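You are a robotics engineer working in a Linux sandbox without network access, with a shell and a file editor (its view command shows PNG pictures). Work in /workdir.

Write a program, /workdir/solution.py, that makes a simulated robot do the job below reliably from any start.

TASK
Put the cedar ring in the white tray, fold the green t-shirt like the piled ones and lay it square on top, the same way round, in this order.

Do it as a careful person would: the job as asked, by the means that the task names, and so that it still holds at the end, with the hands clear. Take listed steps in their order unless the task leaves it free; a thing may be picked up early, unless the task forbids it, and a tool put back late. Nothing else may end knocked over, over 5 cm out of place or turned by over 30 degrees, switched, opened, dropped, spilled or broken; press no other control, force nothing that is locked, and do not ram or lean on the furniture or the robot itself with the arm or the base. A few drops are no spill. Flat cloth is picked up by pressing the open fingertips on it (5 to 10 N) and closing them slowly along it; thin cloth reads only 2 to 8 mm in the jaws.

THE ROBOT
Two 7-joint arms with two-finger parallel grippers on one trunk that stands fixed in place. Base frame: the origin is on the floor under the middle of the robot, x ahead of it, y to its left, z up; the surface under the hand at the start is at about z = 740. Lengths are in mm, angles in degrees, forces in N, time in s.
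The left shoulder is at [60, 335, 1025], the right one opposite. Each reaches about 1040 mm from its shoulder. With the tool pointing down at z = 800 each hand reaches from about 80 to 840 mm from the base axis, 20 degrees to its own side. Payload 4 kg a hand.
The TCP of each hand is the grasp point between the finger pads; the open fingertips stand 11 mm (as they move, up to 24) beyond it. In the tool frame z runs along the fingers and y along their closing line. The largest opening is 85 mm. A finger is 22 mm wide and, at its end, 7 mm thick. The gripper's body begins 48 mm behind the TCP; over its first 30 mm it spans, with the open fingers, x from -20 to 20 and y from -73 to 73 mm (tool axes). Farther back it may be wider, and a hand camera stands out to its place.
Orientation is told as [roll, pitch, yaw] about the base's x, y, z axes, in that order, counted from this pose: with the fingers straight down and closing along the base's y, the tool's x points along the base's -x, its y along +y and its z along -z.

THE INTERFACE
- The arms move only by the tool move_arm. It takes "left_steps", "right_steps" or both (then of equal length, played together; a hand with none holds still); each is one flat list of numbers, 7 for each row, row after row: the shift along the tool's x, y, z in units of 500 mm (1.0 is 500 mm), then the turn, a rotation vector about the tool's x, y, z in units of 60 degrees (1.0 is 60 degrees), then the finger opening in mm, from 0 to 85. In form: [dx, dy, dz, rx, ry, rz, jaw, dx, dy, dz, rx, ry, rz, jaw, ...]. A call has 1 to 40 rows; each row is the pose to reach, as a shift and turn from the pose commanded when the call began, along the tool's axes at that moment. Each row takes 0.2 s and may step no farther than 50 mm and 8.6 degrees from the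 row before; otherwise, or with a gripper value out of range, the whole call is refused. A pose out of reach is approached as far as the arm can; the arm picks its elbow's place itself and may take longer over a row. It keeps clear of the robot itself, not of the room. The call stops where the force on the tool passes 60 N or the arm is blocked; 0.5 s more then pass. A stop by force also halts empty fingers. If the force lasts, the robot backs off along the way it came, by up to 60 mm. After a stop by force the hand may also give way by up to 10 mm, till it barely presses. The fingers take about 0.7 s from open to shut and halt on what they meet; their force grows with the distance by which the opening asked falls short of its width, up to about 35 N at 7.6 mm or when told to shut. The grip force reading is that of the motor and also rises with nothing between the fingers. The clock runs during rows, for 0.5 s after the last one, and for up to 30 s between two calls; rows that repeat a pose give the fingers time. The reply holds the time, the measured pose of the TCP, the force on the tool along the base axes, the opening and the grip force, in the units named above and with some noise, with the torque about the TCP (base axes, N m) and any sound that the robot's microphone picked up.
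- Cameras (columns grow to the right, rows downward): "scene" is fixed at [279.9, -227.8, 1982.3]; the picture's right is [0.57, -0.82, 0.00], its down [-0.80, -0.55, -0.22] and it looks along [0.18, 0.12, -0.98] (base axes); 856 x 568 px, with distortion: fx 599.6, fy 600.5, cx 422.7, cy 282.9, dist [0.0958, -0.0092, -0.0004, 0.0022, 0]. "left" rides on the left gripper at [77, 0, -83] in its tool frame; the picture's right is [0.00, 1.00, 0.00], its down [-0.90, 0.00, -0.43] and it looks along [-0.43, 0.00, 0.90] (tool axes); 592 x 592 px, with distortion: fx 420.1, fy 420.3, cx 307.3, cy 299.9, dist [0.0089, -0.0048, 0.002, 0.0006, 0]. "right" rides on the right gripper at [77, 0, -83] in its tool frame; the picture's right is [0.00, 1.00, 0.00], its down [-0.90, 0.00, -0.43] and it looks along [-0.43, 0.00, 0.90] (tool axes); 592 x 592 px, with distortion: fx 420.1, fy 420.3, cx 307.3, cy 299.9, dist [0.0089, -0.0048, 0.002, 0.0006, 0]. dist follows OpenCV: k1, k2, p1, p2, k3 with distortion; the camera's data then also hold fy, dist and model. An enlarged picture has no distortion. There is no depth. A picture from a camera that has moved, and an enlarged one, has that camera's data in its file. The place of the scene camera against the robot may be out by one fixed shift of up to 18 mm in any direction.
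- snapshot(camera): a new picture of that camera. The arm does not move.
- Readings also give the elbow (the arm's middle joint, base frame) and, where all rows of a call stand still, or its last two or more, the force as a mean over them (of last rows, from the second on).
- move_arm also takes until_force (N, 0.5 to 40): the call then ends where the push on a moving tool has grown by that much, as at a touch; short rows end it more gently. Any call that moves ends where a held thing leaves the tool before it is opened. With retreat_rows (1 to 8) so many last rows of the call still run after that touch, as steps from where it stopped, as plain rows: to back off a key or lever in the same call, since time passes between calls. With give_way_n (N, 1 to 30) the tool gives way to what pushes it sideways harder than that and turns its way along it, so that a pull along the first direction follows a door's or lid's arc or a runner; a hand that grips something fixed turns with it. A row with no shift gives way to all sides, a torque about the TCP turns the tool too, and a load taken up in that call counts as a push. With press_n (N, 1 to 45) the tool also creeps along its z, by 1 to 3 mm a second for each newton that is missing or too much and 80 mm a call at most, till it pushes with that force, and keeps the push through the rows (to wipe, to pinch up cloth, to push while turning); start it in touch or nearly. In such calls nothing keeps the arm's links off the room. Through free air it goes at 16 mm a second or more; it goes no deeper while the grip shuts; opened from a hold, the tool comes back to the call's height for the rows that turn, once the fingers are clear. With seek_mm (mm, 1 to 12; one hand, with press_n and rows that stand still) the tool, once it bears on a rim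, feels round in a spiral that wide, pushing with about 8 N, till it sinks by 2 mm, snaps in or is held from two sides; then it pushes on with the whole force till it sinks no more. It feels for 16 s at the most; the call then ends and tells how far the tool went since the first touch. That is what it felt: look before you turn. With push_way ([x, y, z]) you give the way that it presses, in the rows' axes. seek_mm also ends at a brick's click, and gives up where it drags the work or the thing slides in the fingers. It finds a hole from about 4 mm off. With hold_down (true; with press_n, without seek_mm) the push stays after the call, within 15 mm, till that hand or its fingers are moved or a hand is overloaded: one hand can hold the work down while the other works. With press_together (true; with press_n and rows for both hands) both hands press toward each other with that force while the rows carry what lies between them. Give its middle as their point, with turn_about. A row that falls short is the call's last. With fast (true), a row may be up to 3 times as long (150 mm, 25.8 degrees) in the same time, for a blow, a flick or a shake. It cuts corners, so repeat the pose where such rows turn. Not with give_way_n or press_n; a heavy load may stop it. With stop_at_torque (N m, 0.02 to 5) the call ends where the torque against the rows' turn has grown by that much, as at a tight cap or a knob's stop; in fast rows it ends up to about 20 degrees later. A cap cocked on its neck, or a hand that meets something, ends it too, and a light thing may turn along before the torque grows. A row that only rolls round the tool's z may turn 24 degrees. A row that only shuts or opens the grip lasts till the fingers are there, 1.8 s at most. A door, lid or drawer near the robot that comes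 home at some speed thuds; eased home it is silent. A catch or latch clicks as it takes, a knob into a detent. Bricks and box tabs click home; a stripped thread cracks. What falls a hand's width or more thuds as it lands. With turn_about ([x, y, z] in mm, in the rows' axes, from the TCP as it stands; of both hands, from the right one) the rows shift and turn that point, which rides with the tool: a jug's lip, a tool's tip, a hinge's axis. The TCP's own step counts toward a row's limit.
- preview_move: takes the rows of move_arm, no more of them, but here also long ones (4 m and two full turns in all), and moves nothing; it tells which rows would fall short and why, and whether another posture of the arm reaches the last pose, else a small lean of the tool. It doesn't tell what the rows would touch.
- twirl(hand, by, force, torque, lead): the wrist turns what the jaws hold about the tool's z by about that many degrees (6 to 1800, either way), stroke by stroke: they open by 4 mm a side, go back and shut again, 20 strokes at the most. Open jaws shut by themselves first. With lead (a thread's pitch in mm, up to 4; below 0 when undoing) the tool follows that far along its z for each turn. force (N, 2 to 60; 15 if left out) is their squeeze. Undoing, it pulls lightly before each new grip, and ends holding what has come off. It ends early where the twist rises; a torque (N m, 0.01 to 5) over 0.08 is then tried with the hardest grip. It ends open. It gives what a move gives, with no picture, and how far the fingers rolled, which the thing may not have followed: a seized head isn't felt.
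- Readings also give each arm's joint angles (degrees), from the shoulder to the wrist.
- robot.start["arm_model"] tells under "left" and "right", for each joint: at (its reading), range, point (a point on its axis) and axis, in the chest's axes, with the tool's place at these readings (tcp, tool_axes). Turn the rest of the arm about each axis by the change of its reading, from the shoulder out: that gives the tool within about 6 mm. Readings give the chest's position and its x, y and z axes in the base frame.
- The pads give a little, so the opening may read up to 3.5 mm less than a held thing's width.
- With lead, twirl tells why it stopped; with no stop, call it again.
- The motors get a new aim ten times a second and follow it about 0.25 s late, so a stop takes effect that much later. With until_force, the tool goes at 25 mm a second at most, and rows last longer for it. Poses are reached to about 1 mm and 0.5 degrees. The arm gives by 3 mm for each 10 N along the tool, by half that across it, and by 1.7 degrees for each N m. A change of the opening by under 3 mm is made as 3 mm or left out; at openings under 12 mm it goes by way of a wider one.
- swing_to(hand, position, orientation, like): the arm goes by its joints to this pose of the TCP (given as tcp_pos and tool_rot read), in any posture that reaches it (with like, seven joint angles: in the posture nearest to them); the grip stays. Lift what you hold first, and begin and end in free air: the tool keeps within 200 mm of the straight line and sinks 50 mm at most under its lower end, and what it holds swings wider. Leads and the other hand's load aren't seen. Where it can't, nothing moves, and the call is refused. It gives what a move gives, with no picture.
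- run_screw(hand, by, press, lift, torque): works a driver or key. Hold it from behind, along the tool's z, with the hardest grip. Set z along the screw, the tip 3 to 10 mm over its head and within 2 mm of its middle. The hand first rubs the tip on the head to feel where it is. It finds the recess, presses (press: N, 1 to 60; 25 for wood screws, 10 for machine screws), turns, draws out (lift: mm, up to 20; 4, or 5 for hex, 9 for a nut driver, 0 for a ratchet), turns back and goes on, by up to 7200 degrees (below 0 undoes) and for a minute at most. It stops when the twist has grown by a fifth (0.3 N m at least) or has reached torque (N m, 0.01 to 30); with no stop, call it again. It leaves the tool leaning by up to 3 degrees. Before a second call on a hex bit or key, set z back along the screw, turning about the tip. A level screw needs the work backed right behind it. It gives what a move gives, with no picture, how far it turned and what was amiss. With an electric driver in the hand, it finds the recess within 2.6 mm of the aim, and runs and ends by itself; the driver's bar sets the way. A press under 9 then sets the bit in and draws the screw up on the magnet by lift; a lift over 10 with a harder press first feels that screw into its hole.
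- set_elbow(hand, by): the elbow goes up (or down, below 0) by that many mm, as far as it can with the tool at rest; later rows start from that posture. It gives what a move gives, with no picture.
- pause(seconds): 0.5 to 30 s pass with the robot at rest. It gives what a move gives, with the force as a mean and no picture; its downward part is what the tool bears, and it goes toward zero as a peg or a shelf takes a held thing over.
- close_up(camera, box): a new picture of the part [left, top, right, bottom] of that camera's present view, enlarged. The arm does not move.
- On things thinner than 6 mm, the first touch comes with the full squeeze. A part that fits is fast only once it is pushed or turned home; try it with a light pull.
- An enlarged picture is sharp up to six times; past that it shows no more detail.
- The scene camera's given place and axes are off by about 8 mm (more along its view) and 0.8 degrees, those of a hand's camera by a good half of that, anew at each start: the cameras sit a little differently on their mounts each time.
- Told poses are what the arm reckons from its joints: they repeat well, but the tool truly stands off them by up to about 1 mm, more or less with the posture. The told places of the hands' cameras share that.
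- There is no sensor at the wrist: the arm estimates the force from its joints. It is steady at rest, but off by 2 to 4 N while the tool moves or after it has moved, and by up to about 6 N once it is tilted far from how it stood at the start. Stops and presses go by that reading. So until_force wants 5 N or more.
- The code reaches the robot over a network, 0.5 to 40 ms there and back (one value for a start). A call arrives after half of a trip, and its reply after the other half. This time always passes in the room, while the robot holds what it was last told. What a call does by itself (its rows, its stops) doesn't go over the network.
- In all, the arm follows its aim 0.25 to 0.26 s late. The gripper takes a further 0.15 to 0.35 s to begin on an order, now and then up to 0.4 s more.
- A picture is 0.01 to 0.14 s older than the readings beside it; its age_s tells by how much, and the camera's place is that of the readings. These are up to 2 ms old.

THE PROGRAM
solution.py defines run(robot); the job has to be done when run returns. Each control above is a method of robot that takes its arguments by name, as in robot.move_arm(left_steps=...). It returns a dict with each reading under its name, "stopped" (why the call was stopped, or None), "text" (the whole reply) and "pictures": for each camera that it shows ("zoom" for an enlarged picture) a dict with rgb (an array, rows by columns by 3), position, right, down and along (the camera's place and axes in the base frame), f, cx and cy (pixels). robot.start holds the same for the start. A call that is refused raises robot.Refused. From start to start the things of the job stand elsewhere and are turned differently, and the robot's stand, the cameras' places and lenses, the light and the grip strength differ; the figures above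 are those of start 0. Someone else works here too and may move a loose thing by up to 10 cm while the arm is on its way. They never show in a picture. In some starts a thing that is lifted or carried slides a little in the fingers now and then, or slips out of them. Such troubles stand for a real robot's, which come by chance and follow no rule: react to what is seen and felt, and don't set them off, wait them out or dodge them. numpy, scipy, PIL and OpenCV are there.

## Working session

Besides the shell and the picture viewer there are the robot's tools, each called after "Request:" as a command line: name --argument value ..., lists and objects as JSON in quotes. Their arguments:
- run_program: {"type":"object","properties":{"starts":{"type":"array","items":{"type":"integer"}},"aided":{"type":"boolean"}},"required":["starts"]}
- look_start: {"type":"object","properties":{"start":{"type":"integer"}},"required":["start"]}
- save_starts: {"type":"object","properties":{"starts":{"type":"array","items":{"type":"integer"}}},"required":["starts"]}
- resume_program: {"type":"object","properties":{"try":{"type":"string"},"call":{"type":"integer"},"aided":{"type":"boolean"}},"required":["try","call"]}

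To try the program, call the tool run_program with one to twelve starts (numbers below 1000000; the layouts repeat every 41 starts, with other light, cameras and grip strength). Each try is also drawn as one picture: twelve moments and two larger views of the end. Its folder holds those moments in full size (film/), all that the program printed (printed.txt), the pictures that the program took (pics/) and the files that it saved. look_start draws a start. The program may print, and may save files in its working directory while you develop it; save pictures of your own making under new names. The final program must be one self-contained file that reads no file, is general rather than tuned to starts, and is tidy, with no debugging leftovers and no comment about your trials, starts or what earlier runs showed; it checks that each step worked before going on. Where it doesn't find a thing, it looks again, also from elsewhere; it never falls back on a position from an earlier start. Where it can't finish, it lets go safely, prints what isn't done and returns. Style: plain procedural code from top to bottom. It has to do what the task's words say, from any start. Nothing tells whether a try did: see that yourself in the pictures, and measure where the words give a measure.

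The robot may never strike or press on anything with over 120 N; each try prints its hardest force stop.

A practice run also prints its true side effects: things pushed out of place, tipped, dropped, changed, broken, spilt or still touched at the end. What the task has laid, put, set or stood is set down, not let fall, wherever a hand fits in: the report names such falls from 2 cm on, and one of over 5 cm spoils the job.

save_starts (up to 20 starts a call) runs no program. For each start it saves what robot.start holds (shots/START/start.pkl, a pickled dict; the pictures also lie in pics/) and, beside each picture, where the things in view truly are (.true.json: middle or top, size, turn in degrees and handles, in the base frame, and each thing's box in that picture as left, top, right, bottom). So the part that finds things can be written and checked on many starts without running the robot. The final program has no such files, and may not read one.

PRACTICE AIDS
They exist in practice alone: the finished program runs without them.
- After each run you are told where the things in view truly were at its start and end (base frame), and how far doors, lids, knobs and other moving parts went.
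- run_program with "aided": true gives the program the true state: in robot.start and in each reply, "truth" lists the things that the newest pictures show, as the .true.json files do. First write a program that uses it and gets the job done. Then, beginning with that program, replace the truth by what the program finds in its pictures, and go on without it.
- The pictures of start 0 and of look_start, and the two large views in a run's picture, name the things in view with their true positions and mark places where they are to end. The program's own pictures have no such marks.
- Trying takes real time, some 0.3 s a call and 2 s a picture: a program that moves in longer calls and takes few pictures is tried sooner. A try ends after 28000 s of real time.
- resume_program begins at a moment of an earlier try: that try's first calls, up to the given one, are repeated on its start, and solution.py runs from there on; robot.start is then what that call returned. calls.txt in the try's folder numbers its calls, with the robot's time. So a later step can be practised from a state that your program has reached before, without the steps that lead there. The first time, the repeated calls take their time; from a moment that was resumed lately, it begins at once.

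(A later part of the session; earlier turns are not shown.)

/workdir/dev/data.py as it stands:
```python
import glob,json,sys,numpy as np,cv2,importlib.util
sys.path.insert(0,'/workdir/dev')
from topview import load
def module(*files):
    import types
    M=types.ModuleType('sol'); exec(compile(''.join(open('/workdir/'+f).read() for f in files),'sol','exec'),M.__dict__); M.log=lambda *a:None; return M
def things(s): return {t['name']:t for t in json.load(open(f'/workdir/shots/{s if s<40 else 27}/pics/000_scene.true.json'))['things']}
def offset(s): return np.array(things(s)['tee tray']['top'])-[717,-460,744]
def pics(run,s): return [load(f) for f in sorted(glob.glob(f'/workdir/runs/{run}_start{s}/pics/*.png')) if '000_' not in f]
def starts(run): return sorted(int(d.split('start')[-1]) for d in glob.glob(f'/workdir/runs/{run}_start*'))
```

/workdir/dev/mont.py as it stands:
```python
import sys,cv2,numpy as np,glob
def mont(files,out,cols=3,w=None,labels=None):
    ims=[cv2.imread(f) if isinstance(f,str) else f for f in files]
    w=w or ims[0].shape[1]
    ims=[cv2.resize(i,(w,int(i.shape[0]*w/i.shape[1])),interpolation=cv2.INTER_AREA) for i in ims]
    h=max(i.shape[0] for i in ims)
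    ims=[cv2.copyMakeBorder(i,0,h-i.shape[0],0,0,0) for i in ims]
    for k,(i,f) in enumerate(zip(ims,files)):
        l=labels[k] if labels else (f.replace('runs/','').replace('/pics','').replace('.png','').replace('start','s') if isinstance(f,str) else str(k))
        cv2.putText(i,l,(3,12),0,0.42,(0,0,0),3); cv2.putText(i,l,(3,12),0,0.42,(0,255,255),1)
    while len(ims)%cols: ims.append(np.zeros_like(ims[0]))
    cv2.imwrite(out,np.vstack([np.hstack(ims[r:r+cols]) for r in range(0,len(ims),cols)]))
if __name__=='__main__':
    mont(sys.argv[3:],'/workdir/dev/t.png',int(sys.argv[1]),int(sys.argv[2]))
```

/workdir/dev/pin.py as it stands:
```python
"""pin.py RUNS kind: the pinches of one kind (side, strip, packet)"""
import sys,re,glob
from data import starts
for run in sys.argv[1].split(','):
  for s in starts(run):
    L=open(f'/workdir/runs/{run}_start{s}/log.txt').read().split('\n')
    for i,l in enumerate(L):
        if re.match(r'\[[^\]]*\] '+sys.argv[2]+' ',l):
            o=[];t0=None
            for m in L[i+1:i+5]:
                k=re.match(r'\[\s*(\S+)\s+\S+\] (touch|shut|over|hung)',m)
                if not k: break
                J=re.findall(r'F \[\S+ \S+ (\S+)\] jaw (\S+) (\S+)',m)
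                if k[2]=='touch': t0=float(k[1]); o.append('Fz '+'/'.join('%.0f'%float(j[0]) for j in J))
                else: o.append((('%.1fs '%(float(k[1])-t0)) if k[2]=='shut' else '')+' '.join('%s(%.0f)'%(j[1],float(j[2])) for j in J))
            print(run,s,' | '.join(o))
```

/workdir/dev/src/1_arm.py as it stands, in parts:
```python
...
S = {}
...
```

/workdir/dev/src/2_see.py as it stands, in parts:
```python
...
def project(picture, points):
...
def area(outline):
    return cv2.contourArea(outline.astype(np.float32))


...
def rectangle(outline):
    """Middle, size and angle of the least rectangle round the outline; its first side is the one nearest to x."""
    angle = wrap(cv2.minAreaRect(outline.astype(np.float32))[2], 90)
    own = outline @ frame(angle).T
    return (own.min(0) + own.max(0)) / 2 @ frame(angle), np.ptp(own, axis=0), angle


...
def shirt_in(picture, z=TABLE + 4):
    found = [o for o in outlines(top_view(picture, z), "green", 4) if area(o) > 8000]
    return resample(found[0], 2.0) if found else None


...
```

Request:
run_program --starts '[13,14,23,11,9,2,3,4,6,7,8,0]' --aided true

```text
start 13: the program ran to its end; ended at 287 s after 112 calls; force stops 0; side effects: none; picture: runs/025_start13/film.png
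truly, at the start (base frame, mm): cedar ring middle [485.0, 455.0, 790.0], turned -81.0 degrees; tee tray top [717.0, -460.0, 744.0], turned -90.0 degrees; green t-shirt middle [568.0, 4.0, 772.0], its own corners (two of the hem, then the upper outer ends) [[489.0, 0.0, 741.0], [561.0, 9.0, 741.0], [617.0, -94.0, 741.0], [513.0, 81.0, 741.0]], the middle of its top edge [652.0, -18.0, 745.0], 20% lying open; folded orange t-shirt middle [486.0, 460.0, 771.0], turned -89.0 degrees; folded red t-shirt middle [485.0, 452.0, 750.0], turned -91.0 degrees; blue shorts middle [721.0, 430.0, 775.0], its own corners (two of the hem, then the upper outer ends) [[672.0, 446.0, 745.0], [714.0, 330.0, 745.0], [755.0, 379.0, 745.0], [752.0, 423.0, 745.0]], the middle of its top edge [815.0, 459.0, 749.0], 26% lying open; tub middle [717.0, 430.0, 777.0], turned -90.0 degrees
truly, at the end (base frame, mm): cedar ring middle [699.0, -469.0, 752.0], turned -76.0 degrees; tee tray top [717.0, -460.0, 744.0], turned -90.0 degrees; green t-shirt middle [469.0, 465.0, 796.0], its own corners (two of the hem, then the upper outer ends) [[543.0, 492.0, 793.0], [536.0, 432.0, 793.0], [490.0, 490.0, 808.0], [488.0, 436.0, 787.0]], the middle of its top edge [588.0, 462.0, 783.0], 27% lying open; folded orange t-shirt middle [486.0, 460.0, 771.0], turned -89.0 degrees; folded red t-shirt middle [485.0, 452.0, 750.0], turned -91.0 degrees; cedar block middle [445.0, -485.0, 779.0], turned -73.0 degrees; brush middle [520.0, -485.0, 784.0], turned -88.0 degrees; folded grey shorts middle [486.0, -482.0, 763.0], turned -89.0 degrees; folded black shorts middle [473.0, -492.0, 747.0], turned -91.0 degrees; blue shorts middle [721.0, 430.0, 775.0], its own corners (two of the hem, then the upper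 outer ends) [[672.0, 446.0, 745.0], [714.0, 330.0, 745.0], [755.0, 379.0, 745.0], [752.0, 423.0, 745.0]], the middle of its top edge [815.0, 459.0, 749.0], 26% lying open; tub middle [717.0, 430.0, 777.0], turned -90.0 degrees

start 14: the program ran to its end; ended at 290 s after 113 calls; force stops 0; side effects: none; picture: runs/025_start14/film.png
truly, at the start (base frame, mm): cedar ring middle [535.0, 455.0, 790.0], turned -81.0 degrees; tee tray top [767.0, -460.0, 744.0], turned -90.0 degrees; green t-shirt middle [612.0, -14.0, 772.0], its own corners (two of the hem, then the upper outer ends) [[691.0, -10.0, 741.0], [619.0, -19.0, 741.0], [563.0, 84.0, 741.0], [667.0, -91.0, 741.0]], the middle of its top edge [528.0, 8.0, 745.0], 20% lying open; folded orange t-shirt middle [536.0, 460.0, 771.0], turned -89.0 degrees; cedar block middle [495.0, -485.0, 779.0], turned -73.0 degrees; folded red t-shirt middle [535.0, 452.0, 750.0], turned -91.0 degrees; folded grey shorts middle [536.0, -482.0, 763.0], turned -89.0 degrees
truly, at the end (base frame, mm): cedar ring middle [751.0, -449.0, 752.0], turned -75.0 degrees; tee tray top [767.0, -460.0, 744.0], turned -90.0 degrees; green t-shirt middle [527.0, 462.0, 797.0], its own corners (two of the hem, then the upper outer ends) [[601.0, 503.0, 788.0], [586.0, 448.0, 785.0], [530.0, 478.0, 806.0], [558.0, 475.0, 787.0]], the middle of its top edge [639.0, 458.0, 783.0], 26% lying open; folded orange t-shirt middle [536.0, 460.0, 771.0], turned -89.0 degrees; folded red t-shirt middle [535.0, 451.0, 750.0], turned -91.0 degrees; cedar block middle [495.0, -485.0, 779.0], turned -73.0 degrees; folded grey shorts middle [536.0, -482.0, 763.0], turned -89.0 degrees; brush middle [570.0, -485.0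, 784.0], turned -88.0 degrees; folded black shorts middle [523.0, -492.0, 747.0], turned -91.0 degrees; blue shorts middle [771.0, 429.0, 775.0], its own corners (two of the hem, then the upper outer ends) [[722.0, 446.0, 745.0], [764.0, 330.0, 745.0], [805.0, 378.0, 745.0], [802.0, 423.0, 745.0]], the middle of its top edge [865.0, 459.0, 749.0], 26% lying open; tub middle [767.0, 430.0, 777.0], turned -90.0 degrees

start 23: the program ran to its end; ended at 359 s after 141 calls; force stops 0; side effects: none; picture: runs/025_start23/film.png
truly, at the start (base frame, mm): cedar ring middle [535.0, 555.0, 790.0], turned -81.0 degrees; tee tray top [767.0, -360.0, 744.0], turned -90.0 degrees; green t-shirt middle [618.0, 104.0, 772.0], its own corners (two of the hem, then the upper outer ends) [[539.0, 99.0, 741.0], [611.0, 108.0, 741.0], [667.0, 6.0, 741.0], [563.0, 181.0, 741.0]], the middle of its top edge [702.0, 82.0, 745.0], 20% lying open; folded orange t-shirt middle [536.0, 560.0, 771.0], turned -89.0 degrees; cedar block middle [495.0, -385.0, 779.0], turned -73.0 degrees; folded red t-shirt middle [535.0, 552.0, 750.0], turned -91.0 degrees; folded grey shorts middle [536.0, -382.0, 763.0], turned -89.0 degrees; brush middle [570.0, -385.0, 784.0], turned -88.0 degrees; folded black shorts middle [523.0, -392.0, 747.0], turned -91.0 degrees
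truly, at the end (base frame, mm): cedar ring middle [739.0, -363.0, 752.0], turned -76.0 degrees; tee tray top [767.0, -360.0, 744.0], turned -90.0 degrees; green t-shirt middle [572.0, 66.0, 761.0], its own corners (two of the hem, then the upper outer ends) [[638.0, -130.0, 752.0], [641.0, -77.0, 756.0], [619.0, 185.0, 743.0], [632.0, 128.0, 741.0]], the middle of its top edge [551.0, 184.0, 742.0], 28% lying open; brush middle [570.0, -385.0, 784.0], turned -88.0 degrees; folded grey shorts middle [536.0, -382.0, 763.0], turned -89.0 degrees; cedar block middle [495.0, -385.0, 779.0], turned -73.0 degrees; folded black shorts middle [523.0, -392.0, 747.0], turned -91.0 degrees; white tray middle [767.0, -360.0, 765.0], turned -90.0 degrees; candelabra leaflet middle [979.0, -175.0, 873.0], turned -90.0 degrees

start 11: the program ran to its end; ended at 276 s after 113 calls; force stops 0; side effects: none; picture: runs/025_start11/film.png
truly, at the start (base frame, mm): cedar ring middle [435.0, 505.0, 790.0], turned -81.0 degrees; tee tray top [667.0, -410.0, 744.0], turned -90.0 degrees; green t-shirt middle [518.0, 54.0, 772.0], its own corners (two of the hem, then the upper outer ends) [[439.0, 49.0, 741.0], [511.0, 58.0, 741.0], [567.0, -44.0, 741.0], [463.0, 131.0, 741.0]], the middle of its top edge [602.0, 32.0, 745.0], 20% lying open; brush middle [470.0, -435.0, 784.0], turned -88.0 degrees; cedar block middle [395.0, -435.0, 779.0], turned -73.0 degrees; folded grey shorts middle [436.0, -432.0, 763.0], turned -89.0 degrees; folded black shorts middle [423.0, -442.0, 747.0], turned -91.0 degrees
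truly, at the end (base frame, mm): cedar ring middle [649.0, -410.0, 752.0], turned -75.0 degrees; tee tray top [669.0, -411.0, 744.0], turned -90.0 degrees; green t-shirt middle [427.0, 522.0, 795.0], its own corners (two of the hem, then the upper outer ends) [[504.0, 548.0, 792.0], [510.0, 494.0, 789.0], [460.0, 521.0, 796.0], [423.0, 552.0, 787.0]], the middle of its top edge [547.0, 518.0, 783.0], 27% lying open; folded orange t-shirt middle [436.0, 510.0, 771.0], turned -89.0 degrees; cedar block middle [395.0, -435.0, 779.0], turned -73.0 degrees; brush middle [470.0, -435.0, 784.0], turned -88.0 degrees; folded red t-shirt middle [435.0, 502.0, 750.0], turned -91.0 degrees; folded grey shorts middle [436.0, -432.0, 763.0], turned -89.0 degrees; folded black shorts middle [423.0, -442.0, 747.0], turned -91.0 degrees; blue shorts middle [671.0, 479.0, 775.0], its own corners (two of the hem, then the upper outer ends) [[622.0, 496.0, 745.0], [664.0, 380.0, 745.0], [705.0, 428.0, 745.0], [702.0, 473.0, 745.0]], the middle of its top edge [765.0, 509.0, 749.0], 26% lying open; tub middle [667.0, 480.0, 777.0], turned -90.0 degrees; white tray middle [669.0, -411.0, 765.0], turned -90.0 degrees

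start 9: the program ran to its end; ended at 283 s after 123 calls; force stops 0; side effects: none; picture: runs/025_start9/film.png
truly, at the start (base frame, mm): cedar ring middle [535.0, 505.0, 790.0], turned -81.0 degrees; tee tray top [767.0, -410.0, 744.0], turned -90.0 degrees; green t-shirt middle [612.0, 36.0, 772.0], its own corners (two of the hem, then the upper outer ends) [[691.0, 40.0, 741.0], [619.0, 31.0, 741.0], [563.0, 134.0, 741.0], [667.0, -41.0, 741.0]], the middle of its top edge [528.0, 58.0, 745.0], 20% lying open; brush middle [570.0, -435.0, 784.0], turned -88.0 degrees; cedar block middle [495.0, -435.0, 779.0], turned -73.0 degrees; folded grey shorts middle [536.0, -432.0, 763.0], turned -89.0 degrees; folded black shorts middle [523.0, -442.0, 747.0], turned -91.0 degrees
truly, at the end (base frame, mm): cedar ring middle [749.0, -402.0, 752.0], turned -75.0 degrees; tee tray top [767.0, -410.0, 744.0], turned -90.0 degrees; green t-shirt middle [519.0, 515.0, 796.0], its own corners (two of the hem, then the upper outer ends) [[585.0, 555.0, 789.0], [579.0, 502.0, 790.0], [531.0, 550.0, 807.0], [567.0, 466.0, 794.0]], the middle of its top edge [638.0, 512.0, 783.0], 27% lying open; folded orange t-shirt middle [536.0, 510.0, 771.0], turned -89.0 degrees; folded red t-shirt middle [535.0, 502.0, 750.0], turned -91.0 degrees; cedar block middle [495.0, -435.0, 779.0], turned -73.0 degrees; brush middle [570.0, -435.0, 784.0], turned -88.0 degrees; folded grey shorts middle [536.0, -432.0, 763.0], turned -89.0 degrees; folded black shorts middle [523.0, -442.0, 747.0], turned -91.0 degrees; blue shorts middle [771.0, 479.0, 775.0], its own corners (two of the hem, then the upper outer ends) [[722.0, 496.0, 745.0], [764.0, 380.0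, 745.0], [805.0, 428.0, 745.0], [802.0, 473.0, 745.0]], the middle of its top edge [865.0, 509.0, 749.0], 26% lying open; tub middle [767.0, 480.0, 777.0], turned -90.0 degrees

start 2: the program ran to its end; ended at 280 s after 114 calls; force stops 0; side effects: none; picture: runs/025_start2/film.png
truly, at the start (base frame, mm): cedar ring middle [435.0, 455.0, 790.0], turned -81.0 degrees; tee tray top [667.0, -460.0, 744.0], turned -90.0 degrees; green t-shirt middle [518.0, 4.0, 772.0], its own corners (two of the hem, then the upper outer ends) [[439.0, -1.0, 741.0], [511.0, 8.0, 741.0], [567.0, -94.0, 741.0], [463.0, 81.0, 741.0]], the middle of its top edge [602.0, -18.0, 745.0], 20% lying open; folded orange t-shirt middle [436.0, 460.0, 771.0], turned -89.0 degrees; folded red t-shirt middle [435.0, 452.0, 750.0], turned -91.0 degrees
truly, at the end (base frame, mm): cedar ring middle [648.0, -461.0, 752.0], turned -75.0 degrees; tee tray top [667.0, -460.0, 744.0], turned -90.0 degrees; green t-shirt middle [424.0, 469.0, 795.0], its own corners (two of the hem, then the upper outer ends) [[474.0, 481.0, 789.0], [478.0, 442.0, 791.0], [454.0, 497.0, 797.0], [478.0, 460.0, 787.0]], the middle of its top edge [546.0, 473.0, 783.0], 27% lying open; folded orange t-shirt middle [436.0, 460.0, 771.0], turned -89.0 degrees; folded red t-shirt middle [435.0, 452.0, 750.0], turned -91.0 degrees; cedar block middle [395.0, -485.0, 779.0], turned -73.0 degrees; brush middle [470.0, -485.0, 784.0], turned -88.0 degrees; folded grey shorts middle [436.0, -482.0, 763.0], turned -89.0 degrees; folded black shorts middle [423.0, -492.0, 747.0], turned -91.0 degrees; blue shorts middle [671.0, 429.0, 775.0], its own corners (two of the hem, then the upper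 outer ends) [[622.0, 446.0, 745.0], [664.0, 330.0, 745.0], [705.0, 378.0, 745.0], [702.0, 423.0, 745.0]], the middle of its top edge [765.0, 459.0, 749.0], 26% lying open; tub middle [667.0, 430.0, 777.0], turned -90.0 degrees; white tray middle [667.0, -460.0, 765.0], turned -90.0 degrees

start 3: the program ran to its end; ended at 316 s after 124 calls; force stops 0; side effects: none; picture: runs/025_start3/film.png
truly, at the start (base frame, mm): cedar ring middle [385.0, 555.0, 790.0], turned -81.0 degrees; tee tray top [617.0, -360.0, 744.0], turned -90.0 degrees; green t-shirt middle [468.0, 104.0, 772.0], its own corners (two of the hem, then the upper outer ends) [[389.0, 100.0, 741.0], [461.0, 109.0, 741.0], [517.0, 6.0, 741.0], [413.0, 181.0, 741.0]], the middle of its top edge [552.0, 82.0, 745.0], 20% lying open; blue shorts middle [621.0, 530.0, 775.0], its own corners (two of the hem, then the upper outer ends) [[572.0, 546.0, 745.0], [614.0, 430.0, 745.0], [655.0, 478.0, 745.0], [652.0, 523.0, 745.0]], the middle of its top edge [715.0, 559.0, 749.0], 26% lying open; folded orange t-shirt middle [386.0, 560.0, 771.0], turned -89.0 degrees; tub middle [617.0, 530.0, 777.0], turned -90.0 degrees; folded red t-shirt middle [385.0, 552.0, 750.0], turned -91.0 degrees; box leaflet middle [829.0, 345.0, 873.0], turned -90.0 degrees
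truly, at the end (base frame, mm): cedar ring middle [596.0, -355.0, 752.0], turned -75.0 degrees; tee tray top [617.0, -360.0, 744.0], turned -90.0 degrees; green t-shirt middle [382.0, 562.0, 797.0], its own corners (two of the hem, then the upper outer ends) [[458.0, 578.0, 792.0], [457.0, 541.0, 794.0], [424.0, 586.0, 800.0], [395.0, 602.0, 790.0]], the middle of its top edge [493.0, 550.0, 798.0], 26% lying open; folded orange t-shirt middle [386.0, 560.0, 771.0], turned -89.0 degrees; brush middle [420.0, -385.0, 784.0], turned -88.0 degrees; cedar block middle [345.0, -385.0, 779.0], turned -73.0 degrees; folded red t-shirt middle [385.0, 552.0, 750.0], turned -91.0 degrees; folded grey shorts middle [386.0, -382.0, 763.0], turned -89.0 degrees; folded black shorts middle [373.0, -392.0, 747.0], turned -91.0 degrees; white tray middle [617.0, -360.0, 765.0], turned -90.0 degrees; blue shorts middle [621.0, 530.0, 775.0], its own corners (two of the hem, then the upper outer ends) [[572.0, 546.0, 745.0], [614.0, 430.0, 745.0], [655.0, 478.0, 745.0], [652.0, 523.0, 745.0]], the middle of its top edge [715.0, 559.0, 749.0], 26% lying open; tub middle [617.0, 530.0, 777.0], turned -90.0 degrees

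start 4: the program ran to its end; ended at 296 s after 115 calls; force stops 0; side effects: none; picture: runs/025_start4/film.png
truly, at the start (base frame, mm): cedar ring middle [385.0, 605.0, 790.0], turned -81.0 degrees; tee tray top [617.0, -310.0, 744.0], turned -90.0 degrees; green t-shirt middle [468.0, 154.0, 772.0], its own corners (two of the hem, then the upper outer ends) [[389.0, 150.0, 741.0], [461.0, 159.0, 741.0], [517.0, 56.0, 741.0], [413.0, 231.0, 741.0]], the middle of its top edge [552.0, 132.0, 745.0], 20% lying open; folded orange t-shirt middle [386.0, 610.0, 771.0], turned -89.0 degrees; blue shorts middle [621.0, 580.0, 775.0], its own corners (two of the hem, then the upper outer ends) [[572.0, 596.0, 745.0], [614.0, 480.0, 745.0], [655.0, 528.0, 745.0], [652.0, 573.0, 745.0]], the middle of its top edge [715.0, 609.0, 749.0], 26% lying open; folded red t-shirt middle [385.0, 602.0, 750.0], turned -91.0 degrees; tub middle [617.0, 580.0, 777.0], turned -90.0 degrees; box leaflet middle [829.0, 395.0, 873.0], turned -90.0 degrees; brush middle [420.0, -335.0, 784.0], turned -88.0 degrees; cedar block middle [345.0, -335.0, 779.0], turned -73.0 degrees
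truly, at the end (base frame, mm): cedar ring middle [599.0, -304.0, 752.0], turned -75.0 degrees; tee tray top [617.0, -310.0, 744.0], turned -90.0 degrees; green t-shirt middle [373.0, 613.0, 796.0], its own corners (two of the hem, then the upper outer ends) [[422.0, 681.0, 792.0], [434.0, 595.0, 793.0], [405.0, 647.0, 793.0], [403.0, 584.0, 790.0]], the middle of its top edge [485.0, 602.0, 783.0], 27% lying open; folded orange t-shirt middle [386.0, 610.0, 771.0], turned -89.0 degrees; brush middle [420.0, -335.0, 784.0], turned -88.0 degrees; cedar block middle [345.0, -335.0, 779.0], turned -73.0 degrees; folded red t-shirt middle [385.0, 602.0, 750.0], turned -91.0 degrees; folded grey shorts middle [386.0, -332.0, 763.0], turned -89.0 degrees; folded black shorts middle [373.0, -342.0, 747.0], turned -91.0 degrees; white tray middle [617.0, -310.0, 765.0], turned -90.0 degrees; blue shorts middle [621.0, 580.0, 775.0], its own corners (two of the hem, then the upper outer ends) [[572.0, 596.0, 745.0], [614.0, 480.0, 745.0], [655.0, 528.0, 745.0], [652.0, 573.0, 745.0]], the middle of its top edge [715.0, 609.0, 749.0], 26% lying open; tub middle [617.0, 580.0, 777.0], turned -90.0 degrees

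start 6: the program ran to its end; ended at 383 s after 149 calls; force stops 0; side effects: none; picture: runs/025_start6/film.png
truly, at the start (base frame, mm): cedar ring middle [435.0, 405.0, 790.0], turned -81.0 degrees; tee tray top [667.0, -510.0, 744.0], turned -90.0 degrees; green t-shirt middle [518.0, -46.0, 772.0], its own corners (two of the hem, then the upper outer ends) [[439.0, -51.0, 741.0], [511.0, -42.0, 741.0], [567.0, -144.0, 741.0], [463.0, 31.0, 741.0]], the middle of its top edge [602.0, -68.0, 745.0], 20% lying open; folded orange t-shirt middle [436.0, 410.0, 771.0], turned -89.0 degrees; folded red t-shirt middle [435.0, 402.0, 750.0], turned -91.0 degrees; cedar block middle [395.0, -535.0, 779.0], turned -73.0 degrees; blue shorts middle [671.0, 379.0, 775.0], its own corners (two of the hem, then the upper outer ends) [[622.0, 396.0, 745.0], [664.0, 280.0, 745.0], [705.0, 328.0, 745.0], [702.0, 373.0, 745.0]], the middle of its top edge [765.0, 409.0, 749.0], 26% lying open; brush middle [470.0, -535.0, 784.0], turned -88.0 degrees
truly, at the end (base frame, mm): cedar ring middle [644.0, -518.0, 752.0], turned -91.0 degrees; tee tray top [667.0, -510.0, 744.0], turned -90.0 degrees; green t-shirt middle [613.0, -70.0, 746.0], its own corners (two of the hem, then the upper outer ends) [[711.0, -302.0, 749.0], [601.0, -139.0, 741.0], [704.0, 163.0, 745.0], [407.0, -191.0, 748.0]], the middle of its top edge [490.0, 53.0, 743.0], 68% lying open; candelabra leaflet middle [879.0, -325.0, 873.0], turned -90.0 degrees; box leaflet middle [879.0, 195.0, 873.0], turned -90.0 degrees; blue shorts middle [671.0, 379.0, 775.0], its own corners (two of the hem, then the upper outer ends) [[622.0, 396.0, 745.0], [664.0, 280.0, 745.0],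 [705.0, 328.0, 745.0], [702.0, 373.0, 745.0]], the middle of its top edge [765.0, 409.0, 749.0], 26% lying open; tub middle [667.0, 380.0, 777.0], turned -90.0 degrees; white tray middle [667.0, -510.0, 765.0], turned -90.0 degrees; brush middle [470.0, -535.0, 784.0], turned -88.0 degrees; folded grey shorts middle [436.0, -532.0, 763.0], turned -89.0 degrees; folded orange t-shirt middle [436.0, 410.0, 771.0], turned -89.0 degrees; folded red t-shirt middle [435.0, 402.0, 750.0], turned -91.0 degrees; folded black shorts middle [423.0, -542.0, 747.0], turned -91.0 degrees; cedar block middle [395.0, -535.0, 779.0], turned -73.0 degrees

start 7: the program ran to its end; ended at 345 s after 137 calls; force stops 0; side effects: none; picture: runs/025_start7/film.png
truly, at the start (base frame, mm): cedar ring middle [435.0, 605.0, 790.0], turned -81.0 degrees; tee tray top [667.0, -310.0, 744.0], turned -90.0 degrees; green t-shirt middle [512.0, 136.0, 772.0], its own corners (two of the hem, then the upper outer ends) [[591.0, 140.0, 741.0], [519.0, 131.0, 741.0], [463.0, 234.0, 741.0], [567.0, 59.0, 741.0]], the middle of its top edge [428.0, 158.0, 745.0], 20% lying open
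truly, at the end (base frame, mm): cedar ring middle [647.0, -311.0, 752.0], turned -79.0 degrees; tee tray top [667.0, -310.0, 744.0], turned -90.0 degrees; green t-shirt middle [556.0, 122.0, 746.0], its own corners (two of the hem, then the upper outer ends) [[709.0, -91.0, 752.0], [645.0, 204.0, 757.0], [532.0, 254.0, 741.0], [438.0, -54.0, 741.0]], the middle of its top edge [378.0, 175.0, 742.0], 79% lying open; candelabra leaflet middle [879.0, -125.0, 873.0], turned -90.0 degrees; box leaflet middle [879.0, 395.0, 873.0], turned -90.0 degrees; white tray middle [667.0, -310.0, 765.0], turned -90.0 degrees; brush middle [470.0, -335.0, 784.0], turned -88.0 degrees; blue shorts middle [671.0, 579.0, 775.0], its own corners (two of the hem, then the upper outer ends) [[622.0, 596.0, 745.0], [664.0, 480.0, 745.0], [705.0, 528.0, 745.0], [702.0, 573.0, 745.0]], the middle of its top edge [765.0, 609.0, 749.0], 26% lying open; tub middle [667.0, 580.0, 777.0], turned -90.0 degrees; folded grey shorts middle [436.0, -332.0, 763.0], turned -89.0 degrees; folded black shorts middle [423.0, -342.0, 747.0], turned -91.0 degrees; cedar block middle [395.0, -335.0, 779.0], turned -73.0 degrees

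start 8: the program ran to its end; ended at 273 s after 111 calls; force stops 0; side effects: none; picture: runs/025_start8/film.png
truly, at the start (base frame, mm): cedar ring middle [535.0, 605.0, 790.0], turned -81.0 degrees; tee tray top [767.0, -310.0, 744.0], turned -90.0 degrees; green t-shirt middle [612.0, 136.0, 772.0], its own corners (two of the hem, then the upper outer ends) [[691.0, 140.0, 741.0], [619.0, 131.0, 741.0], [563.0, 234.0, 741.0], [667.0, 59.0, 741.0]], the middle of its top edge [528.0, 158.0, 745.0], 20% lying open; folded orange t-shirt middle [536.0, 610.0, 771.0], turned -89.0 degrees; folded red t-shirt middle [535.0, 602.0, 750.0], turned -91.0 degrees; cedar block middle [495.0, -335.0, 779.0], turned -73.0 degrees; brush middle [570.0, -335.0, 784.0], turned -88.0 degrees; folded grey shorts middle [536.0, -332.0, 763.0], turned -89.0 degrees; folded black shorts middle [523.0, -342.0, 747.0], turned -91.0 degrees
truly, at the end (base frame, mm): cedar ring middle [749.0, -324.0, 752.0], turned -75.0 degrees; tee tray top [767.0, -310.0, 744.0], turned -90.0 degrees; green t-shirt middle [531.0, 612.0, 797.0], its own corners (two of the hem, then the upper outer ends) [[591.0, 633.0, 791.0], [587.0, 585.0, 798.0], [574.0, 642.0, 805.0], [583.0, 644.0, 791.0]], the middle of its top edge [648.0, 600.0, 783.0], 26% lying open; folded orange t-shirt middle [537.0, 606.0, 771.0], turned -90.0 degrees; folded red t-shirt middle [536.0, 598.0, 750.0], turned -92.0 degrees; cedar block middle [495.0, -335.0, 779.0], turned -73.0 degrees; brush middle [570.0, -335.0, 784.0], turned -88.0 degrees; folded grey shorts middle [536.0, -332.0, 763.0], turned -89.0 degrees; folded black shorts middle [523.0, -342.0, 747.0], turned -91.0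 degrees; blue shorts middle [771.0, 579.0, 775.0], its own corners (two of the hem, then the upper outer ends) [[722.0, 596.0, 745.0], [764.0, 480.0, 745.0], [805.0, 528.0, 745.0], [802.0, 573.0, 745.0]], the middle of its top edge [865.0, 609.0, 749.0], 26% lying open; tub middle [767.0, 580.0, 777.0], turned -90.0 degrees

start 0: the program ran to its end; ended at 290 s after 119 calls; force stops 0; side effects: none; picture: runs/025_start0/film.png
truly, at the start (base frame, mm): cedar ring middle [485.0, 405.0, 790.0], turned -81.0 degrees; tee tray top [717.0, -510.0, 744.0], turned -90.0 degrees; green t-shirt middle [562.0, -64.0, 772.0], its own corners (two of the hem, then the upper outer ends) [[641.0, -60.0, 741.0], [569.0, -69.0, 741.0], [513.0, 34.0, 741.0], [617.0, -141.0, 741.0]], the middle of its top edge [478.0, -42.0, 745.0], 20% lying open; folded orange t-shirt middle [486.0, 410.0, 771.0], turned -89.0 degrees; folded red t-shirt middle [485.0, 402.0, 750.0], turned -91.0 degrees; blue shorts middle [721.0, 379.0, 775.0], its own corners (two of the hem, then the upper outer ends) [[672.0, 396.0, 745.0], [714.0, 280.0, 745.0], [755.0, 328.0, 745.0], [752.0, 373.0, 745.0]], the middle of its top edge [815.0, 409.0, 749.0], 26% lying open; tub middle [717.0, 380.0, 777.0], turned -90.0 degrees; cedar block middle [445.0, -535.0, 779.0], turned -73.0 degrees
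truly, at the end (base frame, mm): cedar ring middle [697.0, -508.0, 752.0], turned -74.0 degrees; tee tray top [717.0, -510.0, 744.0], turned -90.0 degrees; green t-shirt middle [473.0, 416.0, 796.0], its own corners (two of the hem, then the upper outer ends) [[544.0, 444.0, 790.0], [543.0, 407.0, 792.0], [483.0, 454.0, 809.0], [494.0, 439.0, 790.0]], the middle of its top edge [589.0, 406.0, 783.0], 26% lying open; folded orange t-shirt middle [486.0, 410.0, 771.0], turned -89.0 degrees; folded red t-shirt middle [485.0, 402.0, 750.0], turned -91.0 degrees; cedar block middle [445.0, -535.0, 779.0], turned -73.0 degrees; brush middle [520.0, -535.0, 784.0], turned -88.0 degrees; folded grey shorts middle [486.0, -532.0, 763.0], turned -89.0 degrees; folded black shorts middle [473.0, -542.0, 747.0], turned -91.0 degrees; blue shorts middle [721.0, 379.0, 775.0], its own corners (two of the hem, then the upper outer ends) [[672.0, 396.0, 745.0], [714.0, 280.0, 745.0], [755.0, 328.0, 745.0], [752.0, 373.0, 745.0]], the middle of its top edge [815.0, 409.0, 749.0], 26% lying open; tub middle [717.0, 380.0, 777.0], turned -90.0 degrees
```

```bash
cd /workdir/dev; python3 seq.py 025; python3 pin.py 025 strip; cat > pp.py <<'E'
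"""pp.py RUNS [starts]: strip, packet on the table, packet on the pile"""
from data import *
from mont import mont
M=module('dev/src/1_arm.py','dev/src/2_see.py'); ims=[];ls=[]
for run in sys.argv[1].split(','):
  for s in (map(int,sys.argv[2].split(',')) if len(sys.argv)>2 else starts(run)):
    off=offset(s%41); got=[]; strip=None
    for p in pics(run,s)[10:]:
        if p['position'][2]<1250 or p['right'][1]>-.9 : continue
        pile=p['position'][1]-off[1]>350
        p['camera']='left'; M.S.clear(); z=(782 if pile else 740)+20; o=M.shirt_in(p,z)
        if o is None: continue
        c,size,a=M.rectangle(o); r=140
        if 380<size[0]<470 and size[1]<215 and not got: r=240
        elif size.max()>270 or M.area(o)<.75*size.prod(): continue
        t=np.linspace(r,-r,200); G=np.dstack(np.meshgrid(t,t,indexing='ij'))+c
        pic=cv2.remap(p['rgb'],*M.project(p,np.dstack([G,np.full((200,200),z)])),cv2.INTER_CUBIC)[...,::-1].astype(np.float32)
        pic=np.clip(pic*125/np.median(pic[70:130,70:130,1]),0,255).astype(np.uint8)
        if r>200: strip=pic
        else: got.append(pic)
    blank=np.zeros((200,200,3),np.uint8)
    ims+=[blank if strip is None else strip]+(got+[blank]*2)[:2]; ls+=[f'{run}:{s}','table','pile']
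mont(ims,'t.png',9,170,ls)
E
python3 pp.py 025
```

```text
0 | 18 draw | 21 tips | 18 hem | 5 S1 | 5 S-1 !cloth is not in fingers | 5 S-1 | 5 446x178 COLLAR | 16 233x178 STACK result [1.4, 3.0] [231.7, 179.2] -0.5 done
2 | 18 draw | 20 tips | 15 hem | 7 S1 | 8 S-1 | 6 440x177 COLLAR | 15 228x184 STACK result [4.9, 5.6] [238.5, 178.6] -2.2 done
3 | 18 draw | 20 hem | 17 tips | 18 hem | 9 S1 | 8 S-1 | 7 420x182 COLLAR | 14 218x190 STACK result [7.8, -1.5] [223.0, 188.8] -3.3 done
4 | 18 draw | 20 tips | 15 hem | 11 S1 | 10 S-1 | 6 424x187 COLLAR | 14 223x190 STACK result [-0.3, 1.2] [220.0, 189.3] -2.8 done
6 !ring is no longer there | 18 draw | 19 tips | 18 hem | 10 S1 | 8 S-1 | 9 438x174 COLLAR | 16 212x178 STACK result [12.2, -0.1] [226.4, 174.3] -1.8 | 14 250x194 draw | 18 249x214 draw | 19 tips !shirt does not come out neat
7 | 19 draw | 22 tips | 18 hem | 10 S1 | 10 S-1 | 9 407x180 COLLAR | 15 237x186 STACK !a pose is out of reach | 15 250x202 draw | 19 draw | 19 hem !shirt does not come out neat
8 | 19 draw | 19 tips | 17 hem | 8 S1 | 10 S-1 | 5 436x184 COLLAR | 15 224x185 STACK result [9.5, -0.5] [230.4, 176.5] -1.8 done
9 !row 12 (right hand): held thing left tool | 18 draw | 21 tips | 16 hem | 5 S1 | 4 S-1 | 5 454x180 COLLAR | 14 235x188 STACK result [-2.3, 3.3] [237.9, 187.4] 0.9 done
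11 | 18 draw | 21 tips | 18 hem | 6 S1 | 5 S-1 | 5 428x182 COLLAR | 14 226x187 STACK result [1.2, 9.0] [227.2, 179.9] -0.3 done
13 | 18 draw | 22 tips | 18 hem | 7 S1 | 6 S-1 | 4 442x182 COLLAR | 14 231x186 STACK result [0.4, 2.5] [228.2, 183.4] -1.8 done
14 !row 13 (left hand): held thing left tool | 18 draw | 21 tips | 18 hem | 6 S1 | 6 S-1 | 4 427x182 COLLAR | 14 211x186 STACK result [4.5, -1.7] [222.1, 188.1] 0.1 done
23 | 18 draw | 20 tips | 18 hem | 7 S1 | 6 S-1 | 6 441x178 COLLAR | 14 241x184 STACK !cloth is not in fingers | 16 244x183 STACK result [3.8, 7.7] [245.2, 179.0] -4.4 | 15 draw | 20 draw !shirt does not come out neat
025 0 Fz 8/9 | 6.1s 4.4(35) 5.6(6) | 4.4(35) 2.4(35)
025 2 Fz 8/11 | 2.2s 8.6(10) 5.8(18) | 4.7(32) 4.3(33)
025 3 Fz 13/13 | 2.5s 6.0(16) 4.0(22) | 4.0(22) 3.6(22)
025 4 Fz 15/9 | 2.7s 3.8(31) 3.5(31) | 3.8(31) 3.5(31)
025 6 Fz 13/12 | 6.1s 6.5(8) 6.0(9) | 3.6(37) 3.2(36)
025 7 Fz 8/7 | 2.1s 5.6(29) 5.9(21) | 5.2(28) 5.2(41)
025 8 Fz 11/9 | 2.0s 5.7(22) 6.8(7) | 4.9(29) 4.2(45)
025 9 Fz 12/9 | 6.2s 5.0(11) 4.3(43) | 4.3(8) 4.0(43)
025 11 Fz 11/10 | 2.7s 3.5(21) 3.5(20) | 3.2(21) 3.5(21)
025 13 Fz 13/7 | 6.4s 7.1(9) 4.1(32) | 6.5(7) 3.7(32)
025 14 Fz 10/12 | 6.1s 7.4(8) 6.2(5) | 3.5(28) 3.5(27)
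025 23 Fz 7/7 | 3.4s 5.3(29) 6.1(11) | 4.9(28) 4.2(42)
```

View /workdir/dev/t.png

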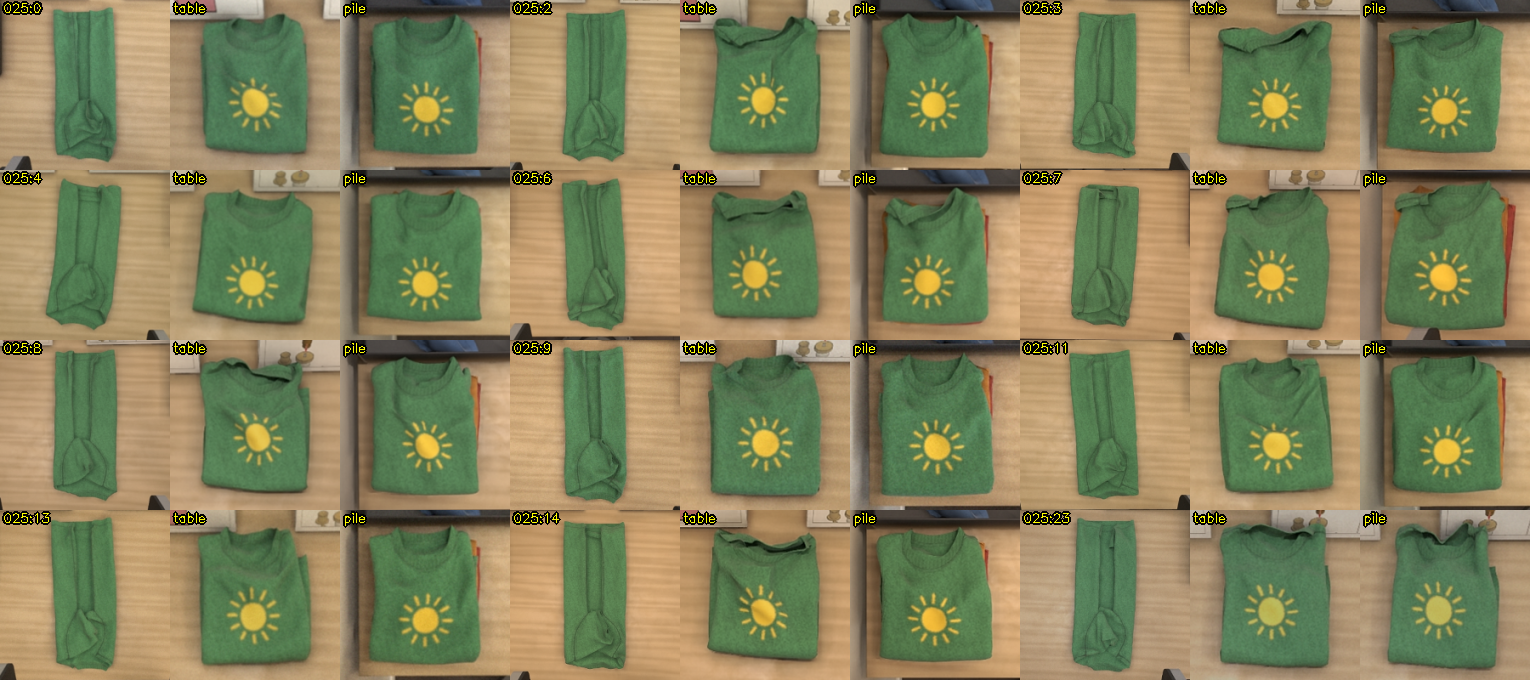

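```bash
cd /workdir/runs; grep -A10 '\] packet' 025_start7/log.txt | cut -c1-400 | head -12; grep -A6 '\] packet' 025_start23/log.txt | cut -c1-250 | head -14; grep -h -A3 '\] packet' 025_*/log.txt | grep hung | cut -c1-200
```

```text
[238.8 1416] packet [670.4, 72.7] [236.7, 186.4] -4.8 along 37.4
[245.2 1454] touch |l [713, 127, 738, 175, -1, -10] F [-4.1, 1.5, 4.8] jaw 61.9 0.4 |r [703, 11, 739, 175, 7, 9] F [0.6, 0.4, 4.8] jaw 62.3 0.9
[248.3 1546] shut [3.  2.3] |l [713, 127, 737, 175, -1, -10] F [-1.0, -10.2, 8.9] jaw 7.7 33.3 |r [703, 11, 738, 175, 7, 9] F [1.3, 8.5, 8.1] jaw 7.7 37.6
[255.7 1805] hung |l [341, 651, 979, 181, 20, -1] F [0.0, -7.4, 1.3] jaw 7.3 31.5 |r [342, 557, 982, 182, 19, 44] F [0.1, 9.3, -2.0] jaw 7.3 34.9
[259.0 1903] placed |l [475, 659, 798, 182, 20, 0] F [-0.5, -11.3, 3.5] jaw 7.7 32.9 |r [476, 559, 804, 182, 24, 51] F [-1.5, 15.7, -1.1] jaw 7.3 35.2
[259.0 1970] reach left hand out of reach, approached as far as the arm can row 1 (row 1: the arm can't take that pose from this posture; short by 0.0 mm and 3.0 degrees)
[261.7 1970] !! a pose is out of reach [[-62.2, 39.8, -22.5, 103.9, -0.7, 25.9, 45.4], [66.3, 79.5, 5.8, 31.4, -13.4, 13.5, -55.2]] {'left': [474.0, 652.0, 798.0, 181.0, 19.0, -1.0, 34.0], 'right': [474.0, 563.0, 803.0, 182.0, 23.0, 51.0, 34.0]}
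[261.7 1970] trouble a pose is out of reach
[273.4 2014] swing left [21.5, -1.2, -21.7, 76.3, 16.7, 85.9, -41.7]
[273.4 2015]   pic 22 tee [[441, 623, 789], [469, 584, 785], [439, 633, 809], [462, 589, 801]] neck [544.0, 590.0, 785.0] open 0.3 top 830.0 corners [[550, 542], [524, 679], [327, 693], [325, 515]]
[275.4 2020]   pic 23 tee [[441, 623, 789], [469, 584, 785], [439, 633, 809], [462, 589, 801]] neck [544.0, 590.0, 785.0] open 0.3 top 830.0 corners [[550, 542], [524, 679], [327, 693], [325, 515]]
[241.3 1441] packet [791.2, 26.1] [241.4, 184.3] 0.0 along 57.0
[248.1 1482] touch |l [848, 86, 740, 180, 22, -10] F [-1.5, -0.3, 4.9] jaw 62.3 1.6 |r [848, -32, 740, 184, 26, 12] F [-1.7, 2.0, 4.7] jaw 62.3 0.6
[254.4 1664] shut [2.5 2.8] |l [848, 86, 739, 180, 22, -10] F [0.6, -6.6, 6.1] jaw 8.0 17.9 |r [848, -32, 739, 184, 26, 12] F [-0.6, 6.9, 6.5] jaw 4.9 42.1
[254.4 1664] trouble the cloth is not in the fingers
[262.6 1757]   pic 22 tee [[823, 35, 748], [814, -2, 746], [800, 59, 763], [810, 58, 753]] neck [872.0, 25.0, 764.0] open 0.3 top 782.0 corners [[898, 103], [677, 121], [667, -54], [888, -39]]
[262.6 1758] seen: misfit 15.5 [1001.1, 7.9] 175.9 mark [768.3, 35.7] wide [] size [244.4, 182.7] setbacks 1
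[266.1 1765] packet [794.9, 25.1] [244.4, 182.7] -2.9 along 51.0
[273.0 1808] touch |l [849, 78, 739, 177, 21, -11] F [-0.9, -0.2, 3.8] jaw 68.4 0.8 |r [843, -32, 739, 181, 26, 10] F [-2.5, 1.8, 4.9] jaw 68.8 1.9
[279.6 1969] shut [3.5 2.7] |l [849, 78, 738, 177, 21, -11] F [-0.3, -4.2, 7.5] jaw 7.6 22.6 |r [843, -32, 739, 181, 26, 10] F [0.3, 5.2, 6.7] jaw 6.1 16.7
[287.1 2104] hung |l [438, 605, 1001, 182, 20, 0] F [1.0, -2.7, 0.2] jaw 7.2 20.3 |r [439, 506, 1000, 182, 20, 42] F [1.0, 4.1, 1.8] jaw 4.9 41.9
[290.8 2171] placed |l [589, 612, 800, 182, 20, 1] F [-0.7, -2.3, 0.4] jaw 7.2 21.1 |r [591, 513, 801, 182, 30, 53] F [2.3, 5.0, 1.1] jaw 4.9 41.5
[297.8 2218]   pic 23 tee [[554, 582, 788], [550, 550, 787], [539, 607, 808], [542, 606, 793]] neck [641.0, 562.0, 798.0] open 0.3 top 830.0 corners [[637, 647], [424, 662], [415, 485], [643, 493]]
[297.8 2218] result [3.8, 7.7] [245.2, 179.0] -4.4
[275.0 1855] hung |l [386, 462, 993, 182, 20, 0] F [-1.4, -1.5, -1.8] jaw 7.6 31.2 |r [387, 354, 993, 182, 19, 41] F [0.7, 1.8, -1.8] jaw 6.8 12.7
[258.4 1736] hung |l [336, 561, 989, 182, 20, 0] F [1.0, -4.8, 0.5] jaw 11.3 14.1 |r [338, 452, 989, 182, 19, 41] F [-3.6, 2.6, 0.9] jaw 6.4 17.4
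[272.3 2052] hung |l [386, 514, 972, 182, 20, 0] F [1.5, -3.4, 0.5] jaw 6.8 16.1 |r [391, 403, 973, 182, 19, 41] F [3.5, 6.9, -1.8] jaw 8.5 28.4
[274.7 2187] hung |l [439, 510, 976, 182, 20, 0] F [-1.7, -6.9, 0.3] jaw 8.2 27.4 |r [442, 404, 977, 182, 19, 41] F [-0.5, 3.2, 1.1] jaw 8.2 19.9
[263.4 1865] hung |l [340, 510, 995, 181, 20, -1] F [-1.8, -5.6, -2.0] jaw 9.4 30.6 |r [340, 408, 995, 181, 19, 41] F [-1.7, 5.3, 0.9] jaw 4.7 32.7
[287.1 2104] hung |l [438, 605, 1001, 182, 20, 0] F [1.0, -2.7, 0.2] jaw 7.2 20.3 |r [439, 506, 1000, 182, 20, 42] F [1.0, 4.1, 1.8] jaw 4.9 41.9
[299.4 2269] hung |l [287, 611, 970, 182, 20, 0] F [0.5, -5.7, 1.5] jaw 6.8 16.6 |r [290, 503, 970, 182, 19, 41] F [1.0, 6.4, 1.0] jaw 9.2 17.8
[280.4 2093] hung |l [290, 663, 970, 182, 20, -1] F [-2.4, -7.7, 0.2] jaw 9.0 28.9 |r [290, 548, 971, 182, 19, 41] F [-1.2, 4.4, 4.1] jaw 8.3 25.5
[290.2 2067] hung |l [338, 456, 977, 182, 20, 0] F [-2.6, -7.1, -0.7] jaw 8.3 36.7 |r [339, 358, 980, 182, 18, 41] F [1.7, 5.0, 2.5] jaw 7.7 30.6
[255.7 1805] hung |l [341, 651, 979, 181, 20, -1] F [0.0, -7.4, 1.3] jaw 7.3 31.5 |r [342, 557, 982, 182, 19, 44] F [0.1, 9.3, -2.0] jaw 7.3 34.9
[256.9 1935] hung |l [438, 658, 982, 181, 20, -1] F [-2.3, -10.8, 1.0] jaw 7.2 19.0 |r [437, 553, 983, 182, 22, 50] F [1.1, 10.0, -1.1] jaw 7.6 41.9
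[265.6 1741] hung |l [439, 565, 989, 181, 20, 0] F [-1.4, -5.3, 1.5] jaw 7.6 33.2 |r [440, 453, 992, 182, 18, 41] F [3.2, 7.1, -1.5] jaw 5.0 43.0
```

```bash
cd /workdir/runs; grep -h '\] reach' 0*/log.txt | sed 's/^[^]]*] //' | cut -c1-200 | sort | uniq -c | sort -rn | head -8; for s in 0 13 9 4 11 2 14 3 8; do grep ' tee ' 025_start$s/log.txt | tail -1 | cut -c 100-220; done; cd ../dev; python3 hm.py 025 190 0,4,9,13,11,14,2,8 8 -1 | tail -8
```

```text
      1 reach right hand out of reach, approached as far as the arm can row 6 (row 6: the arm would meet the other arm; short by 25.0 mm and 1.0 degrees)
      1 reach left hand out of reach, approached as far as the arm can row 1 (row 1: the arm can't take that pose from this posture; short by 0.0 mm and 3.0 degrees)
 [589.0, 406.0, 783.0] open 0.3 top 822.0 corners [[581, 337], [584, 498], [380, 497], [374, 330]]
 [588.0, 462.0, 783.0] open 0.3 top 823.0 corners [[585, 389], [579, 553], [377, 556], [373, 380]]
 [638.0, 512.0, 783.0] open 0.3 top 824.0 corners [[650, 469], [631, 603], [420, 602], [427, 421]]
 [485.0, 602.0, 783.0] open 0.3 top 825.0 corners [[470, 525], [477, 699], [282, 708], [278, 519]]
 [547.0, 518.0, 783.0] open 0.3 top 823.0 corners [[538, 444], [526, 608], [336, 611], [333, 427]]
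 [546.0, 473.0, 783.0] open 0.3 top 824.0 corners [[543, 397], [536, 557], [329, 558], [326, 377]]
 [639.0, 458.0, 783.0] open 0.3 top 826.0 corners [[635, 391], [633, 551], [435, 551], [437, 365]]
 [493.0, 550.0, 798.0] open 0.3 top 828.0 corners [[476, 649], [291, 657], [280, 480], [477, 462]]
 [648.0, 600.0, 783.0] open 0.3 top 828.0 corners [[638, 535], [638, 701], [434, 697], [432, 520]]
025 0 22/32/42/72 sd8.0
025 4 16/23/36/68 sd7.6
025 9 29/41/52/66 sd7.8
025 13 16/28/36/46 sd7.7
025 11 16/28/41/59 sd8.0
025 14 18/28/38/44 sd6.7
025 2 8/20/32/36 sd7.6
025 8 2/22/64/74 sd16.4
```

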